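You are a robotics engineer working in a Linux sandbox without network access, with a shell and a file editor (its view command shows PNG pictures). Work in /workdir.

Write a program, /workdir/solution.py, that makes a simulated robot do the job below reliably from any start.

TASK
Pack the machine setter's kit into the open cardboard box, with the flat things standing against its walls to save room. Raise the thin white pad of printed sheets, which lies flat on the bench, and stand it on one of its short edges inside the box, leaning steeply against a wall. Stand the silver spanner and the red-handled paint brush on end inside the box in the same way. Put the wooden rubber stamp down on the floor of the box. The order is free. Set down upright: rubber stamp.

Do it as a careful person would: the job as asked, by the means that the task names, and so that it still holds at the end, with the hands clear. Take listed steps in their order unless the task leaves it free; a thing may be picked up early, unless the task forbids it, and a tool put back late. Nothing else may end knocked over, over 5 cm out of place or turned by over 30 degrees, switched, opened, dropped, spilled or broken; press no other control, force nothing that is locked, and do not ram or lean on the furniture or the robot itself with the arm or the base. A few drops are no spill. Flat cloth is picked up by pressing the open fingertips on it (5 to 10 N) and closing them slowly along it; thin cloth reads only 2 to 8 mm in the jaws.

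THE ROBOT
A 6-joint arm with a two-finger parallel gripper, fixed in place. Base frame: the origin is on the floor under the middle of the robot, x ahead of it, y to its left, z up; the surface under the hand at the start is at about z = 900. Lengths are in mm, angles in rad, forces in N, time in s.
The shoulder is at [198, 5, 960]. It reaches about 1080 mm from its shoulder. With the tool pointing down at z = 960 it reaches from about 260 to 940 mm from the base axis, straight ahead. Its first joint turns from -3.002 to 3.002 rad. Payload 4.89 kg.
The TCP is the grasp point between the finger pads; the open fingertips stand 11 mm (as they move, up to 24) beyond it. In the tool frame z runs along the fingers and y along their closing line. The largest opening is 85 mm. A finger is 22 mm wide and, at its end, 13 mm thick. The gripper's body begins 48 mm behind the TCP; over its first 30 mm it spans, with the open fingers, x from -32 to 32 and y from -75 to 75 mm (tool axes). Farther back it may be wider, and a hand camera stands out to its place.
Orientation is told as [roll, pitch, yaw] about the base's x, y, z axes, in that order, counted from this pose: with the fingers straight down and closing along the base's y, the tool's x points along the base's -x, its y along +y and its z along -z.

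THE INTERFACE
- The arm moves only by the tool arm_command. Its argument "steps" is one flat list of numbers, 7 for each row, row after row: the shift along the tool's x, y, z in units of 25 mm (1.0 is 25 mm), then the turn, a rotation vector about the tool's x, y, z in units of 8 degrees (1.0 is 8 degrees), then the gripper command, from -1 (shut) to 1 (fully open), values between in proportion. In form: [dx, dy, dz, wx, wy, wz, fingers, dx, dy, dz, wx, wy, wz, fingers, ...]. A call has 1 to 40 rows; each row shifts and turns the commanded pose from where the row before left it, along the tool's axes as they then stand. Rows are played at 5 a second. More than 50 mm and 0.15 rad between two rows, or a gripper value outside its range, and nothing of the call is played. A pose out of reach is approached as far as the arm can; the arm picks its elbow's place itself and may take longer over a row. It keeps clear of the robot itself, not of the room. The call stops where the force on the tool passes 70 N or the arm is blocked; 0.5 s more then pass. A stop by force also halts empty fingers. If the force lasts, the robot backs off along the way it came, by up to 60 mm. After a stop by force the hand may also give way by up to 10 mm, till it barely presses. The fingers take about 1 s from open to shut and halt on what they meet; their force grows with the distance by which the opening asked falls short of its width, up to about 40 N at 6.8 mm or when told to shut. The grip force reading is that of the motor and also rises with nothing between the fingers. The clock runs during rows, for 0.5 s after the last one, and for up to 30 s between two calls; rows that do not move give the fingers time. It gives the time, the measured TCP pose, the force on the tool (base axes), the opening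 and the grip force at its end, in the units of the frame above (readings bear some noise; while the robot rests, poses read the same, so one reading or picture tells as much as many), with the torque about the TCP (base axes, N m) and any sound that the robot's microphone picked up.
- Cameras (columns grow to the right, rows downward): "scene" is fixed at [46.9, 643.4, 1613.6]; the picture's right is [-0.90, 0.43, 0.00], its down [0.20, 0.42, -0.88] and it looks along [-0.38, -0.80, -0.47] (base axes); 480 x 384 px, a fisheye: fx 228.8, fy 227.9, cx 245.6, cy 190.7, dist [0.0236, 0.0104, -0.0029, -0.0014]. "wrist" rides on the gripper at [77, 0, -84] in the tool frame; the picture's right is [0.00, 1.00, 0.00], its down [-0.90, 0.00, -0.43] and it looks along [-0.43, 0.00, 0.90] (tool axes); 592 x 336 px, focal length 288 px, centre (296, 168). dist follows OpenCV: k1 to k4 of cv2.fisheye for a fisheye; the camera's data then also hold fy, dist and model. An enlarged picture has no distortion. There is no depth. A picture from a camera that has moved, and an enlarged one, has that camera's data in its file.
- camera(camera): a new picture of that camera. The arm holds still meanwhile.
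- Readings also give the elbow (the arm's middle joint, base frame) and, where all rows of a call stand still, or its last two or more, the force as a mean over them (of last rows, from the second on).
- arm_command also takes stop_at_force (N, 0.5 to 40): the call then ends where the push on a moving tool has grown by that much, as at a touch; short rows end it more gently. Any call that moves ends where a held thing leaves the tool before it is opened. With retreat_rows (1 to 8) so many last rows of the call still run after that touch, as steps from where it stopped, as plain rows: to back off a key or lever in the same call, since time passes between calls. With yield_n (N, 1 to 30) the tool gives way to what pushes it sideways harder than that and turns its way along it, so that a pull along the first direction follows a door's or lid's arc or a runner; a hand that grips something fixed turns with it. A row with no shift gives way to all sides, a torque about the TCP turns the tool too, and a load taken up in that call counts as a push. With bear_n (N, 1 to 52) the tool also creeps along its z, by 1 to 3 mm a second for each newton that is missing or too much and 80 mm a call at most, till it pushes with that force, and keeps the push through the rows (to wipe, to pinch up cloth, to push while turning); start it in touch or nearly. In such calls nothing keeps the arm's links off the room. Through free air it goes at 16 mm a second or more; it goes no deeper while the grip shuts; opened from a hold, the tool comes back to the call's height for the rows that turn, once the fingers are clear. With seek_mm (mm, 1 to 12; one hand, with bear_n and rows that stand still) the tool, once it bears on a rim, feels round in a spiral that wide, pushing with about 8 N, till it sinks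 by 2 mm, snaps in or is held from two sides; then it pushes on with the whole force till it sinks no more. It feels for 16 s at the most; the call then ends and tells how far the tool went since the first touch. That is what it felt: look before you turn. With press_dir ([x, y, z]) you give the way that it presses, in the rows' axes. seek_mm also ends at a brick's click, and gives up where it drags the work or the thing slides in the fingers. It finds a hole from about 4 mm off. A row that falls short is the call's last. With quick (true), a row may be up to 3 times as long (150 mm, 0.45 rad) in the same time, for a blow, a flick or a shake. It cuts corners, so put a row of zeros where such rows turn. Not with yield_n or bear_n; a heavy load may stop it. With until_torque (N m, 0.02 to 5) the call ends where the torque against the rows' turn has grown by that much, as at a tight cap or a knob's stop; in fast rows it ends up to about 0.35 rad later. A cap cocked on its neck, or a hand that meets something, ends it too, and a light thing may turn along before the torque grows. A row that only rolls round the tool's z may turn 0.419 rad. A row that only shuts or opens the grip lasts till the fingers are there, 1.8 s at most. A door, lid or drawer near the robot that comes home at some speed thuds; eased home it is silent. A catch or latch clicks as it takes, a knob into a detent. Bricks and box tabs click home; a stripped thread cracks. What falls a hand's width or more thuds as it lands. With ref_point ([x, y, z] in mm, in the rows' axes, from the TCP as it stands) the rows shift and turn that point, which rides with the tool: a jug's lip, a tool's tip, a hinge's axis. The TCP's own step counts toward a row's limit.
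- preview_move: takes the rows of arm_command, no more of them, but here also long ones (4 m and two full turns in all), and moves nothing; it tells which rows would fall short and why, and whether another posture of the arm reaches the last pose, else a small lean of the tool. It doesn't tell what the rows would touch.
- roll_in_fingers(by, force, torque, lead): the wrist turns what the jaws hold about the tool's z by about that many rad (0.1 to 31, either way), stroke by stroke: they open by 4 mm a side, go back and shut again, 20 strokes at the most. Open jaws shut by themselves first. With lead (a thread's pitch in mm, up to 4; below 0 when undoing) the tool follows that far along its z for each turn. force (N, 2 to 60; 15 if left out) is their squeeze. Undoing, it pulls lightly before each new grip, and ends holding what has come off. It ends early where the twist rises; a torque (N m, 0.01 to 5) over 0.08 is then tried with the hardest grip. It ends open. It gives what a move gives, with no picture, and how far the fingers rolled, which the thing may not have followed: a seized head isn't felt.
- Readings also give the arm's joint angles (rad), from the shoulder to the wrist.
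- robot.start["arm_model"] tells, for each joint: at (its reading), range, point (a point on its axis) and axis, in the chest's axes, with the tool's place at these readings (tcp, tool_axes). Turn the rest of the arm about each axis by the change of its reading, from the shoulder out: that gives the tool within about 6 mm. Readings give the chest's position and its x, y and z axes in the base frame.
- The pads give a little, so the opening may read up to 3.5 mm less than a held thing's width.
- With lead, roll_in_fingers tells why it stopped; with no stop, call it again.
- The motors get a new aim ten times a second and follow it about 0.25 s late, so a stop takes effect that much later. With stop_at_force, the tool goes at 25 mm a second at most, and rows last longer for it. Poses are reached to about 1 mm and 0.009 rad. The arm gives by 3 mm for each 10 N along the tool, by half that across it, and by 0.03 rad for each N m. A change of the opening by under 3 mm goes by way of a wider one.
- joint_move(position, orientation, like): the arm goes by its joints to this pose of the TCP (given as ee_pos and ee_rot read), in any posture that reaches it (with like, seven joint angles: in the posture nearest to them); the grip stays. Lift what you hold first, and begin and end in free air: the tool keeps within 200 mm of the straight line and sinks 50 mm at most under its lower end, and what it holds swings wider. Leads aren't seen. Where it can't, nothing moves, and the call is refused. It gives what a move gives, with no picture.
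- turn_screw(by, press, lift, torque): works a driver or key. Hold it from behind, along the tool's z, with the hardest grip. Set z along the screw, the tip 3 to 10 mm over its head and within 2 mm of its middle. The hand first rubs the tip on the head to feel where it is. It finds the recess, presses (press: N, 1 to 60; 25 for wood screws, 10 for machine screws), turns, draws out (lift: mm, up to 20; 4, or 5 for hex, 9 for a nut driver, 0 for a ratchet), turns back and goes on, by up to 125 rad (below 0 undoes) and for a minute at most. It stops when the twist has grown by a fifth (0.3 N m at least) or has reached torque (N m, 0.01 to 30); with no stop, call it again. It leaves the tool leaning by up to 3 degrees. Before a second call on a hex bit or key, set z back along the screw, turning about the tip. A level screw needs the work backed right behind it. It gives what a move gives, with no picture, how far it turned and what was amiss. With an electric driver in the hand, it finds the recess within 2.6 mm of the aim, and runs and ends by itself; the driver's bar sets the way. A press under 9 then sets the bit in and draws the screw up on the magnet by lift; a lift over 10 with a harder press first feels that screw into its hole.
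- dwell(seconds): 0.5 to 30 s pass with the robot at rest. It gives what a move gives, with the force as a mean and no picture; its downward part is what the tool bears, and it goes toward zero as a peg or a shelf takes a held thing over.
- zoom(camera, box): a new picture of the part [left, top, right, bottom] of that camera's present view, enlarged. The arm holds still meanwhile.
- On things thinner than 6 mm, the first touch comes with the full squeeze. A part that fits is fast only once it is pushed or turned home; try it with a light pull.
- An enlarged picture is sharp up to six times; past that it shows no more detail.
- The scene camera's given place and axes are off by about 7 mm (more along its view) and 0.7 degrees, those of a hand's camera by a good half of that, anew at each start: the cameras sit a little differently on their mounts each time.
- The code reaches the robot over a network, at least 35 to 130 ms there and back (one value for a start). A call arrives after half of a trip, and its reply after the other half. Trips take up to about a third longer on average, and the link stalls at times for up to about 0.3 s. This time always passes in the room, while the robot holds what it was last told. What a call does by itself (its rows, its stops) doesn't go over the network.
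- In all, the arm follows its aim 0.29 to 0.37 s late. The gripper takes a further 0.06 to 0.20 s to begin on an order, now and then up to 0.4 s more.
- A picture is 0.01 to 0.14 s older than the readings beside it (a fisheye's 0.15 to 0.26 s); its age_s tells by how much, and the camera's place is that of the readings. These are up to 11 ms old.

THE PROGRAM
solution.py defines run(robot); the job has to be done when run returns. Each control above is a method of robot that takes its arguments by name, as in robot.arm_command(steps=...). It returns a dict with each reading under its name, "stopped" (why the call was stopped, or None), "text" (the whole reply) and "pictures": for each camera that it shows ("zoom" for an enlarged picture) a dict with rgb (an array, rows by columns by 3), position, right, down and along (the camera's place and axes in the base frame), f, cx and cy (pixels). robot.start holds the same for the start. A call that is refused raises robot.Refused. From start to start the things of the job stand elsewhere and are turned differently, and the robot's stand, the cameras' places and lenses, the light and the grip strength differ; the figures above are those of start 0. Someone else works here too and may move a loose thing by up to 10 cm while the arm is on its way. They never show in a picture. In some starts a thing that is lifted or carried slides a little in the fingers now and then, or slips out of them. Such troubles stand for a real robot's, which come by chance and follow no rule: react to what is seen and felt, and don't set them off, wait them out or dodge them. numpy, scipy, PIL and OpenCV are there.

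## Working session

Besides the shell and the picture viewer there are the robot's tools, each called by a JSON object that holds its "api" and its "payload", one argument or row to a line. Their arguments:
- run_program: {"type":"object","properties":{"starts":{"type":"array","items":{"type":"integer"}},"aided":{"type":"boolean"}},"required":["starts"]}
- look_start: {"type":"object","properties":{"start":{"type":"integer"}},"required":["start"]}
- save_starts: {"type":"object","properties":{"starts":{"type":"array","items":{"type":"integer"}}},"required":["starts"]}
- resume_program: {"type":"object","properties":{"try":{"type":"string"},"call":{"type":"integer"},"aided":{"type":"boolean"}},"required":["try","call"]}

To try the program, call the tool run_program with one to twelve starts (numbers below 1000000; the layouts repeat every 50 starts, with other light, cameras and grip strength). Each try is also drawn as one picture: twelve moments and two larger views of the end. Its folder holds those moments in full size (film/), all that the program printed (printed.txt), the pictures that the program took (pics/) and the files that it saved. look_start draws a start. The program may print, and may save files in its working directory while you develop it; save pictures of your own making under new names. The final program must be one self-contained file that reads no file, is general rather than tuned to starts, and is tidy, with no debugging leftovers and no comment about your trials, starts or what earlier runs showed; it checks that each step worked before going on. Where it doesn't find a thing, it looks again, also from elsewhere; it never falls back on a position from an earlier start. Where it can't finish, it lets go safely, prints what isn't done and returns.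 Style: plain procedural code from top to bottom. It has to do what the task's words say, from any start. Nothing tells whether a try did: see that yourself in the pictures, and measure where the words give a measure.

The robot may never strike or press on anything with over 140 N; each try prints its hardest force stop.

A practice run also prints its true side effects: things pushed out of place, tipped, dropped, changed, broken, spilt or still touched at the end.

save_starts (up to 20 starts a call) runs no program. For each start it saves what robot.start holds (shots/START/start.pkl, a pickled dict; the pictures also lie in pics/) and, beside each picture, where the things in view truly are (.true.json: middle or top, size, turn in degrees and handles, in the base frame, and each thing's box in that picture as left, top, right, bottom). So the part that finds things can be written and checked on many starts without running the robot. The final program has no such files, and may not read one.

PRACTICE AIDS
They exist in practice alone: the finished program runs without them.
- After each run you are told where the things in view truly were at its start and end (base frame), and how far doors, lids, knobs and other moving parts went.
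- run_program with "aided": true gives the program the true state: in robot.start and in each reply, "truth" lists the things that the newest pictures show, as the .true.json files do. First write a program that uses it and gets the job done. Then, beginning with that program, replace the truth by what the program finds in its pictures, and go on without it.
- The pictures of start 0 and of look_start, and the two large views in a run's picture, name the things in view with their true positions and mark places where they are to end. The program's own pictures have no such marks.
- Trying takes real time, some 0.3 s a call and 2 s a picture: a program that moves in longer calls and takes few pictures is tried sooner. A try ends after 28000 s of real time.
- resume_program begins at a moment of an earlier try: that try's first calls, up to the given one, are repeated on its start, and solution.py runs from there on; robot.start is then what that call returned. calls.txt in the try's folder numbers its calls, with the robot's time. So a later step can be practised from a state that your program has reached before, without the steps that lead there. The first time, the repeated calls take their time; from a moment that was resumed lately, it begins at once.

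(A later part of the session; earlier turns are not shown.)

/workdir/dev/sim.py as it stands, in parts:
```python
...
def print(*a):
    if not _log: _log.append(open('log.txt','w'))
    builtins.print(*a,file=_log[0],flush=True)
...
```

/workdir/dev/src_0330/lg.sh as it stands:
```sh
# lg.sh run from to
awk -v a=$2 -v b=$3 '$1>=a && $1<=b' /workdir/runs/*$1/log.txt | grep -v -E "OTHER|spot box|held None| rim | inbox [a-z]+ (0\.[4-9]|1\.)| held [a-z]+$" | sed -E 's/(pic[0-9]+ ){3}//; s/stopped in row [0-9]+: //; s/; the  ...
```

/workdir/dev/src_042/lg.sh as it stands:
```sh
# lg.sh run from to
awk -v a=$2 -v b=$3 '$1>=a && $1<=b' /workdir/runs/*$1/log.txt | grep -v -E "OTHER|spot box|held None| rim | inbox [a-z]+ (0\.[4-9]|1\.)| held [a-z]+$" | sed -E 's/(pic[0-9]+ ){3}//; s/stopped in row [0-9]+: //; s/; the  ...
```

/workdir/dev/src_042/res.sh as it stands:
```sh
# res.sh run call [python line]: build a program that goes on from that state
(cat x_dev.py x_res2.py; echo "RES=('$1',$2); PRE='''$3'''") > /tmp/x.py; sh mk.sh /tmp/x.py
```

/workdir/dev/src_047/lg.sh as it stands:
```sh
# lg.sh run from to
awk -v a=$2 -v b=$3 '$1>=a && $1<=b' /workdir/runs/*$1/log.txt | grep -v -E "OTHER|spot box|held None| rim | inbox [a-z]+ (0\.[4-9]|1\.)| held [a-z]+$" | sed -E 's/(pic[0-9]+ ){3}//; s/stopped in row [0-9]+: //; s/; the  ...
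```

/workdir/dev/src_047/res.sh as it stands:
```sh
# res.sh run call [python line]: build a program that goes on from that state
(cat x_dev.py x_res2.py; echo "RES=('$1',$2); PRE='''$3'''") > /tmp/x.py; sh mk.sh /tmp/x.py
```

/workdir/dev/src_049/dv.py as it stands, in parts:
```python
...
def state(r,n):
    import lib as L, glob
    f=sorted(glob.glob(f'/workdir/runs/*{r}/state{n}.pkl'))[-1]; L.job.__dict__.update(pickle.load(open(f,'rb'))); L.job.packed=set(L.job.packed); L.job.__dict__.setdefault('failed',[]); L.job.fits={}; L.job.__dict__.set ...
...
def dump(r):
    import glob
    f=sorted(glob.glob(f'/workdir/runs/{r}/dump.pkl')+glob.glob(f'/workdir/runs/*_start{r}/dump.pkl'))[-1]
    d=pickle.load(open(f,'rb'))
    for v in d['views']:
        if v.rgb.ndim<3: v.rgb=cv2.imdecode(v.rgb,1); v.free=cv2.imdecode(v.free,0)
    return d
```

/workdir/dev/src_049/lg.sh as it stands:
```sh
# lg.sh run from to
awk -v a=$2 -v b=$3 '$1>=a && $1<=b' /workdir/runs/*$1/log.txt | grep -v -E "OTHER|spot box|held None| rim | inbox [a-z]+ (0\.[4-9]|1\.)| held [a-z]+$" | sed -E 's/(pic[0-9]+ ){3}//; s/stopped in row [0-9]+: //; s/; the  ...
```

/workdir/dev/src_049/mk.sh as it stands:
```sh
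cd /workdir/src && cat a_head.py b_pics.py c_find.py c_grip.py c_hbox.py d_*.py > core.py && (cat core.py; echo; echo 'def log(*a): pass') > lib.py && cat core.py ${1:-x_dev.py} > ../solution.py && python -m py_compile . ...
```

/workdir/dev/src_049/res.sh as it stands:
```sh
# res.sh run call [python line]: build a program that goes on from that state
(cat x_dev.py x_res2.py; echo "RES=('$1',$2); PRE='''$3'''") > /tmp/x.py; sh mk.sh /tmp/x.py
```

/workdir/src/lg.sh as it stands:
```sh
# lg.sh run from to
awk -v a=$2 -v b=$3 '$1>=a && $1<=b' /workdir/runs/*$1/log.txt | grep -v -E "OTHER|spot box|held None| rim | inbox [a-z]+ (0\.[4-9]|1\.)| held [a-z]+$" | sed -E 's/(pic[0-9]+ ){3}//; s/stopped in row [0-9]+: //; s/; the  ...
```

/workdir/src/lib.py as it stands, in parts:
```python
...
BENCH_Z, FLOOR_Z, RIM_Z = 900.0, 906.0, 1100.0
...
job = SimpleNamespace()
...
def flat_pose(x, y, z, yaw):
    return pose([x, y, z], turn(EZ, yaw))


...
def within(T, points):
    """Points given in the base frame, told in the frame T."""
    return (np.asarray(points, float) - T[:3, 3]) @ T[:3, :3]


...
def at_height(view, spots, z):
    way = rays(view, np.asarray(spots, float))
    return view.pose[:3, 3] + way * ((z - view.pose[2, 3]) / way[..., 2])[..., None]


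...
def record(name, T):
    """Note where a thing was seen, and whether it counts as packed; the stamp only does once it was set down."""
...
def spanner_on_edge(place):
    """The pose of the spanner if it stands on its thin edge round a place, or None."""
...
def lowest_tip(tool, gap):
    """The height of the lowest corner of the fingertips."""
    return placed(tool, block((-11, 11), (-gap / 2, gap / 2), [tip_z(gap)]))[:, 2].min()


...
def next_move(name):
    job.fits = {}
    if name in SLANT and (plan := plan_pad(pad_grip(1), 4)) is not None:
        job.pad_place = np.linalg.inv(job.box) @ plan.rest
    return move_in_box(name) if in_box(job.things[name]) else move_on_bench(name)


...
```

{"api": "resume_program", "payload": {
  "try": "049_start352",
  "call": 175,
  "aided": true
}}

```text
start 352: the program ran to its end; ended at 634 s after 69 calls; force stops 0; side effects: none; picture: runs/052_start352/film.png
truly, at the start (base frame, mm): pad of moulding recipe sheets middle [432.0, 195.0, 903.0], turned 62.0 degrees; open cardboard box middle [542.0, -59.0, 1000.0], turned -165.0 degrees; spanner middle [424.0, 726.0, 904.0], turned 62.0 degrees; paint brush middle [630.0, 607.0, 908.0], turned 10.0 degrees; rubber stamp middle [528.0, -596.0, 939.0], turned -150.0 degrees; carton top [545.0, -61.0, 906.0], turned -165.0 degrees
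truly, at the end (base frame, mm): pad of moulding recipe sheets middle [438.0, -83.0, 978.0], turned -165.0 degrees; open cardboard box middle [542.0, -59.0, 1000.0], turned -165.0 degrees; spanner middle [647.0, -35.0, 991.0], turned -168.0 degrees; paint brush middle [529.0, 8.0, 1014.0], turned -75.0 degrees; rubber stamp middle [548.0, -69.0, 945.0], turned -164.0 degrees; plastic cup middle [685.0, 178.0, 953.0], turned -105.0 degrees
truly, parts that move: feed handwheel turns from 0 (shut) to 360 (open) degrees: -0 at the start, -0 to -0 on the way, -0 at the end; red belt off key slides from 0 (shut) to 3 (open) mm: -0 at the start, -0 to -0 on the way, -0 at the end; green belt on key slides from 0 (shut) to 3 (open) mm: -0 at the start, -0 to -0 on the way, -0 at the end; yellow reset key slides from 0 (shut) to 3 (open) mm: -0 at the start, -0 to -0 on the way, -0 at the end; red emergency stop button slides from 0 (shut) to 6 (open) mm: 0 at the start, 0 to 0 on the way, 0 at the end; blue find part key slides from 0 (shut) to 3 (open) mm: -0 at the start, -0 to -0 on the way, -0 at the end; black forward key slides from 0 (shut) to 3 (open) mm: -0 at the start, -0 to -0 on the way, -0 at the end; red main switch turns from -90 (shut) to 0 (open) degrees: 0 at the start, 0 to 0 on the way, 0 at the end
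{'spanner': Slip('the spanner slipped out of the fingers')}
 567.3 setback spanner the spanner slipped out of the fingers call42
4 packed
```

```bash
cd /workdir/src; sh lg.sh 052_start352 0 500 150; sh res.sh 049_start353 235 ""
```

```text
 448 move pad push call0
 487 deep pad 0.92 [436.4 -82.5 986.3 y15.1] pic4 err [ 1.4 -0.9] -179.9 tilt 105 my 74 dz 8 pic4
 487 move spanner shift call16
```

{"api": "resume_program", "payload": {
  "try": "049_start353",
  "call": 235,
  "aided": true
}}

```text
start 353: the program ran to its end; ended at 887 s after 109 calls; force stops 2, the hardest at 97 N; side effects: recipe pad on the floor; recipe pad was dropped, not set down; picture: runs/053_start353/film.png
truly, at the start (base frame, mm): pad of moulding recipe sheets middle [572.0, -300.0, 903.0], turned 26.0 degrees; open cardboard box middle [450.0, -531.0, 1000.0], turned 121.0 degrees; spanner middle [988.0, 198.0, 904.0], turned 89.0 degrees; paint brush middle [880.0, -90.0, 908.0], turned -41.0 degrees; rubber stamp middle [67.0, -803.0, 939.0], turned 179.0 degrees
truly, at the end (base frame, mm): pad of moulding recipe sheets middle [441.0, -32.0, 3.0], turned -70.0 degrees; open cardboard box middle [450.0, -531.0, 1000.0], turned 121.0 degrees; spanner middle [519.0, -510.0, 990.0], turned -149.0 degrees; paint brush middle [504.0, -620.0, 1014.0], turned 121.0 degrees; rubber stamp middle [446.0, -530.0, 945.0], turned 122.0 degrees; green belt on key middle [539.0, -751.0, 952.0], slid to -0.0 (shut 0.0, open 3.0); red belt off key middle [504.0, -786.0, 952.0], slid to -0.0 (shut 0.0, open 3.0); plastic cup middle [697.0, -456.0, 953.0], turned -150.0 degrees; red main switch middle [658.0, -735.0, 957.0], turned to 0.0 degrees (shut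 -90.0, open 0.0); red emergency stop button middle [566.0, -827.0, 968.0], slid to 0.0 (shut 0.0, open 6.0); black mode switch middle [750.0, -643.0, 957.0], turned to 0.0 degrees (shut 0.0, open 60.0)
truly, parts that move: tester ram slides from 0 (shut) to 58 (open) mm: 0 at the start, 0 to 0 on the way, 0 at the end; green test key slides from 0 (shut) to 3 (open) mm: -0 at the start, -0 to -0 on the way, -0 at the end; white back key slides from 0 (shut) to 3 (open) mm: -0 at the start, -0 to -0 on the way, -0 at the end; black forward key slides from 0 (shut) to 3 (open) mm: -0 at the start, -0 to -0 on the way, -0 at the end; black mode switch turns from 0 (shut) to 60 (open) degrees: 0 at the start, 0 to 0 on the way, 0 at the end; top drawer slides from 0 (shut) to 360 (open) mm: 0 at the start, 0 to 0 on the way, 0 at the end; middle drawer slides from 0 (shut) to 360 (open) mm: 0 at the start, 0 to 0 on the way, 0 at the end; green belt on key slides from 0 (shut) to 3 (open) mm: -0 at the start, -0 to -0 on the way, -0 at the end
{}
4 packed
```

```bash
cd /workdir/src; sh lg.sh 053_start353 0 3000 150; sh res.sh 049_start346 270 ""
```

```text
 637 spot spanner 0.30 [305.3 -180.5 904.5 y41.7] err [-390.4 676. ] -47.3 tilt 1 pic0
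 642 inbox pad 0.07 [372.9 -429.6 975.6 y-59.1] err [ 350.4 -199.9] 10.9 tilt 180 my 68 dz 973 pic1
 653 deep pad 0.27 [377.4 -436.4 980.4 y-71.8] pic5 err [ 358.3 -198.1] -1.8 tilt 180 my 92 dz 977 pic5
 669 deep spanner 0.34 [496.1 -621.4 992.4 y143.0] pic9 err [-827.8 477.5] 54.0 tilt 1 my 68 dz 88 pic9
 695 spot spanner 0.31 [778.6 -594.9 904.5 y135.7] err [-796.4 195.6] 46.7 tilt 1 pic10
 700 spot spanner 0.34 [285.5 -177.2 904.5 y-124.7] err [-387.4 695.9] 146.3 tilt 1 pic11
 704 spot spanner 0.00 None
 709 spot spanner 0.35 [384.5 -824.9 904.5 y48.8] err [-1033.3 585.5] -40.2 tilt 1 pic13
 767 spot spanner 0.73 [991.6 200.6 904.5 y89.7] err [ 2.7 -3.6] 0.7 tilt 1 pic29
 782 spot spanner 0.80 [990.2 195.7 904.5 y88.9] err [-2.3 -2.3] -0.1 tilt 1 pic30
 782 move spanner slide call65
 791 spot spanner 1.09 [989.6 197.9 904.5 y89.7] err [-0.1 -1.6] 0.7 tilt 1 pic31
 799 touch -0.16
 799 spot spanner 0.57 [981.2 196.7 904.5 y84.4] err [-1.4 6.8] -4.6 tilt 1 pic32
 810 MOVED spanner [988. 198. 904.] 89.00 -> [962. 147. 904.] 74.00 tilt 1 pic33
 810 spot spanner 1.01 [963.6 146.3 904.5 y74.2] err [-0.3 -1.7] 0.2 tilt 1 pic33
 810 move spanner take call77
 817 spot spanner 0.98 [964.8 146.8 904.5 y73.8] err [ 0.6 -2.7] -0.2 tilt 1 pic34
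 826 touch -0.14
 830 shut 12.80 12.60
 833 grip 0.96 [ 0.2 1.5 0.1 -2.1] 4.58 pic35 inhand [21.6 -1.1 55.8] model [22.8 -0.8 56. ] tilt 1 model 1
 846 call88 SLIP spanner [21.6 -1.1 55.8] -> [19.8 -1.8 61.2] w 12.8 tilt 82 since 16.4 z 1274.3
 846 over pic36 inhand [19.8 -1.8 61.2] model [22.8 -0.8 56. ] tilt 82 model 76 call89
 846 grip 0.78 [ 7.1 1.8 1.8 -0.4] 18.40 pic36 inhand [19.8 -1.8 61.2] model [22.8 -0.8 56. ] tilt 82 model 76
 850 over pic37 inhand [19.1 -1.7 61.1] model [19.9 -1. 60.7] tilt 75 model 76 call91
 855 grip 0.83 [0.1 1.8 0.2 0. ] 0.70 pic38 inhand [19.4 -1.6 61.2] model [19.9 -1. 60.7] tilt 75 model 76
 865 floor True -0.30
 865 grip 0.63 [ 0.2 1.6 -0.1 0.4] 1.19 pic39 inhand [19.6 -2.1 61.1] model [19.7 -1. 60.5] tilt 75 model 76
 875 inbox pad 0.03 [380.2 -420.0 974.4 y-58.4] err [ 343.8 -189.8] 11.6 tilt 180 my 66 dz 971 pic40
 886 deep pad 0.27 [435.3 -592.9 934.7 y120.2] pic44 err [ 525.1 -197.2] -169.8 tilt 180 my 22 dz 932 pic44
 886 cpu 81.04
 886 TRUE {'pad': (180, [0.0, 6.0]), 'spanner': (74, [905.0, 1075.0]), 'brush': (77, [905.0, 1123.0]), 'stamp': (0, [906.0, 984.0])}
```

{"api": "resume_program", "payload": {
  "try": "049_start346",
  "call": 270,
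  "aided": true
}}

```text
start 346: the program ran to its end; ended at 1620 s after 330 calls; force stops 0; side effects: cup tipped; stamp tipped; cup was pushed out of place; picture: runs/054_start346/film.png
truly, at the start (base frame, mm): pad of moulding recipe sheets middle [522.0, -257.0, 903.0], turned -91.0 degrees; open cardboard box middle [378.0, -560.0, 1000.0], turned 49.0 degrees; spanner middle [833.0, 176.0, 904.0], turned -163.0 degrees; paint brush middle [818.0, -108.0, 908.0], turned 121.0 degrees; rubber stamp middle [123.0, -820.0, 939.0], turned -111.0 degrees; carton top [374.0, -559.0, 906.0], turned 49.0 degrees; cup lid middle [299.0, -801.0, 1004.0], turned -130.0 degrees
truly, at the end (base frame, mm): open cardboard box middle [374.0, -567.0, 1000.0], turned 50.0 degrees; spanner middle [300.0, -644.0, 991.0], turned 50.0 degrees; rubber stamp middle [211.0, -713.0, 916.0], turned 15.0 degrees; carton top [371.0, -567.0, 906.0], turned 50.0 degrees; feed handwheel middle [331.0, -889.0, 1000.0], turned to -0.0 degrees (shut 0.0, open 360.0); cup lid middle [166.0, -839.0, 940.0], turned -114.0 degrees; plastic cup middle [216.0, -841.0, 932.0], turned -114.0 degrees; plastic cup middle [203.0, -898.0, 953.0], turned -128.0 degrees; red belt off key middle [433.0, -786.0, 952.0], slid to -0.0 (shut 0.0, open 3.0); green belt on key middle [468.0, -751.0, 952.0], slid to -0.0 (shut 0.0, open 3.0); red emergency stop button middle [495.0, -827.0, 968.0], slid to 0.0 (shut 0.0, open 6.0)
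truly, parts that move: tester ram slides from 0 (shut) to 58 (open) mm: 0 at the start, 0 to 0 on the way, 0 at the end; green test key slides from 0 (shut) to 3 (open) mm: -0 at the start, -0 to -0 on the way, -0 at the end; yellow reset key slides from 0 (shut) to 3 (open) mm: -0 at the start, -0 to -0 on the way, -0 at the end; blue find part key slides from 0 (shut) to 3 (open) mm: -0 at the start, -0 to -0 on the way, -0 at the end; green belt on key slides from 0 (shut) to 3 (open) mm: -0 at the start, -0 to -0 on the way, -0 at the end; feed handwheel turns from 0 (shut) to 360 (open) degrees: -0 at the start, -0 to -0 on the way, -0 at the end; red belt off key slides from 0 (shut) to 3 (open) mm: -0 at the start, -0 to -0 on the way, -0 at the end; red emergency stop button slides from 0 (shut) to 6 (open) mm: 0 at the start, 0 to 0 on the way, 0 at the end
{'stamp': Setback('the stamp was not found'), 'spanner': Slip('the spanner slipped out of the fingers')}
 853.9 setback stamp the hand has no room to take the stamp call55
 895.1 setback spanner the spanner slipped out of the fingers call67
 921.5 setback spanner the spanner slipped out of the fingers call79
1198.7 setback stamp the stamp slipped out of the fingers call153
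1319.0 setback stamp the hand has no room to take the stamp call205
1446.0 setback stamp the hand has no room to take the stamp call260
1617.6 setback stamp the stamp was not found call329
3 packed
```

```bash
cd /workdir/src; sh lg.sh 054_start346 0 1330 150 | grep -v " grip \| rim \| touch \| shut " | cut -c1-140 | head -70
```

```text
 724 spot stamp 0.65 [268.1 -732.9 922.0 y74.0] err [-0.1 0.1] 4.0 tilt 108 pic0
 728 inbox brush 0.08 [423.6 -625.0 1013.4 y137.1] err [-185.8 541.4] 16.1 tilt 15 my 73 dz 81 pic1
 744 deep brush 0.22 [446.1 -503.0 1015.1 y73.5] pic5 err [-92.7 459.3] -47.5 tilt 15 my 82 dz 83 pic5
 744 inbox pad 0.09 [456.1 -484.1 974.3 y-131.2] err [-142. -19.3] 164.8 tilt 0 my 65 dz 71 pic5
 744 deep pad 0.32 [487.9 -578.6 983.0 y65.2] pic5 err [-213.1 -89.3] 1.2 tilt 0 my 89 dz 80 pic5
 774 deep stamp 0.26 [428.4 -501.4 945.0 y-44.8] pic9 err [-272.5 71.6] 65.2 tilt 108 my 0 dz 23 pic9
 796 spot stamp 0.84 [268.6 -731.7 922.0 y71.2] err [-1.5 0.1] 1.2 tilt 108 pic10
 796 move stamp None call24
 853 spot spanner 0.74 [831.6 178.2 904.5 y-161.8] err [ 0.7 -2.5] 1.2 tilt 1 pic25
 853 spot stamp 0.81 [267.7 -731.9 922.0 y73.1] err [-1. -0.6] 3.1 tilt 108 pic25
 853 setback stamp the hand has no room to take the stamp call55
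 864 move spanner shift call56
 876 spot spanner 0.93 [833.3 175.9 904.5 y-162.5] err [-0.3 0.2] 0.5 tilt 1 pic26
 895 call67 STOP the held thing left the tool [] rows 16 p [858.0, 114.5, 973.3] w 0.2 held spanner since 7.9
 895 call67 SLIP spanner [ 2.5 -0.7 21.3] -> [ 3.1 -13.3 69. ] w 0.2 tilt 1 since 7.9 z 973.3
 895 setback spanner the spanner slipped out of the fingers call67
 900 MOVED spanner [833. 176. 904.] -163.00 -> [869. 110. 904.] -113.00 tilt 1 pic27
 900 spot spanner 0.67 [865.8 111.9 904.5 y-114.0] err [-0.5 -3.7] -1.0 tilt 1 pic27
 900 move spanner shift call70
 906 spot spanner 0.93 [868.5 111.1 904.5 y-112.8] err [-0.8 -0.9] 0.2 tilt 1 pic28
 921 call79 SLIP spanner [ 0.3 -0.7 20.8] -> [ 0.7 -1. 88.6] w 0.1 tilt 1 since 3.8 z 992.6
 921 setback spanner the spanner slipped out of the fingers call79
 928 spot spanner 0.67 [866.3 111.5 904.5 y-113.5] err [-0.4 -3.1] -1.5 tilt 1 pic29
 928 move spanner shift call83
 934 spot spanner 0.88 [868.7 110.9 904.5 y-112.3] err [-0.8 -0.6] -0.3 tilt 1 pic30
 965 move spanner take call98
 968 MOVED spanner [869. 110. 904.] -112.00 -> [860. 113. 904.] -74.00 tilt 1 pic31
 968 spot spanner 0.83 [858.1 113.6 904.5 y-74.9] err [-1.1 -1.6] -0.9 tilt 1 pic31
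1000 over pic33 inhand [24.1 -1.1 58.1] model [23.7 -0.1 56.4] tilt 77 model 76 call111
1015 floor True 0.76
1025 inbox brush 0.10 [401.5 -609.1 1017.1 y137.0] err [-160.6 552.1] 16.0 tilt 15 my 82 dz 85 pic36
1036 deep brush 0.22 [447.3 -502.4 1014.2 y68.5] pic40 err [-92.9 457.9] -52.5 tilt 15 my 80 dz 82 pic40
1036 inbox pad 0.16 [395.8 -496.2 978.5 y-131.2] err [-179.3 29.6] 164.8 tilt 0 my 76 dz 75 pic40
1036 deep pad 0.31 [485.2 -581.1 984.0 y-116.4] pic40 err [-216.4 -87.9] 179.6 tilt 0 my 89 dz 81 pic40
1059 spot stamp 0.85 [267.5 -731.5 922.0 y70.6] err [-1.3 -1. ] 0.6 tilt 108 pic41
1059 move stamp shift call131
1100 spot stamp 0.71 [268.0 -730.6 916.5 y-19.0] err [-2.3 -0.9] -89.0 tilt 108 pic42
1104 spot stamp 0.84 [267.7 -731.5 922.0 y70.7] err [-1.3 -0.7] 0.7 tilt 108 pic43
1109 miss False 58.56 [-1.1, 0.4, 3.8]
1111 spot stamp 0.00 None
1115 spot stamp 0.85 [267.9 -731.4 922.0 y71.1] err [-1.5 -0.7] 1.1 tilt 108 pic45
1115 move stamp shift call143
1149 spot stamp 0.74 [268.5 -731.7 916.5 y-23.3] err [-1.4 0. ] 86.7 tilt 108 pic46
1153 spot stamp 0.84 [268.2 -731.1 922.0 y69.4] err [-1.8 -0.5] -0.6 tilt 108 pic47
1198 call153 STOP the held thing left the tool [] rows 30 p [223.4, -672.9, 1137.3] w 0.0 held stamp since 34.9
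1198 call153 SLIP stamp [-19.1 -1.5 13. ] -> [ 1.3 82.2 209.7] w 0.0 tilt 89 since 34.9 z 1137.3
1198 setback stamp the stamp slipped out of the fingers call153
1203 MOVED box [ 367. -573. 1000.] 49.00 -> [ 374. -567. 1000.] 50.00 tilt 0 pic48
1203 MOVED spanner [ 293. -650. 991.] 53.00 -> [ 300. -644. 991.] 50.00 tilt 75 pic48
1203 MOVED stamp [ 268. -733. 922.] -110.00 -> [ 211. -713. 916.] 15.00 tilt 89 pic48
1203 spot stamp 0.62 [207.8 -708.4 939.0 y101.2] err [-1.9 5.3] 86.2 tilt 89 pic48
1206 inbox brush 0.10 [409.9 -597.1 1017.7 y137.7] err [-154.7 538.7] 16.7 tilt 15 my 85 dz 86 pic49
1218 deep brush 0.22 [455.7 -495.9 1014.5 y67.9] pic53 err [-91.6 447.3] -53.1 tilt 15 my 81 dz 82 pic53
1218 inbox pad 0.07 [461.1 -469.4 971.9 y-130.5] err [-126.6 -17.4] 165.5 tilt 0 my 61 dz 69 pic53
1218 deep pad 0.27 [319.6 -685.4 987.2 y-22.1] pic53 err [-382.8 15.2] -86.1 tilt 0 my 89 dz 84 pic53
1253 deep stamp 0.26 [429.9 -489.3 928.8 y135.8] pic57 err [269.3 159.4] -59.2 tilt 89 my 108 dz 13 pic57
1269 spot stamp 0.77 [399.9 -800.6 916.5 y-150.8] err [ 159.8 -133.5] 14.2 tilt 89 pic58
1269 move stamp None call176
1319 spot stamp 0.75 [211.1 -714.6 916.5 y-163.1] err [-0.3 -1.5] 1.9 tilt 89 pic72
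1319 setback stamp the hand has no room to take the stamp call205
1329 spot stamp 0.63 [209.2 -707.8 939.0 y107.2] err [-0.4 5.5] -87.8 tilt 89 pic73
```

```bash
cd /workdir/src; sh mk.sh; cat > t56.py <<'E'
from dv import *
from lib import *
import lib as L
d=dump('049_start353'); 
for n in (64,91,116,70,73,90):
    state('049_start353',235); v=d['views'][n]; L.view_round=lambda p:v; t=v.tr['spanner']
    L.log=lambda *a:None
    place=job.things['spanner'] if n<73 or n>90 else flat_pose(*at_height(v,np.array([[296,130.]]),BENCH_Z)[0],0)
    T=spanner_on_edge(place); print(n,None if T is None else (T[:3,3]-t['centre']).round(1))
    if T is not None and n==64:
        record('spanner',T); t0=time.time(); m=next_move('spanner'); print(m[0],time.time()-t0,[within(T,w[:3,3]).round() for w in m[1]],m[1][0][:3,2].round(2),lowest_tip(m[1][0],0))
E
python t56.py
```

```text
64 [ 2.8 -1.5  1. ]
push 1.4159283638000488 [array([  4.,  27., -29.]), array([ 4., 27.,  5.])] [-0.14 -0.16 -0.98] 914.3514259903154
91 [1.9 3.1 1. ]
116 [3.  9.5 1. ]
70 [-0.   4.5  1. ]
73 None
90 None
```

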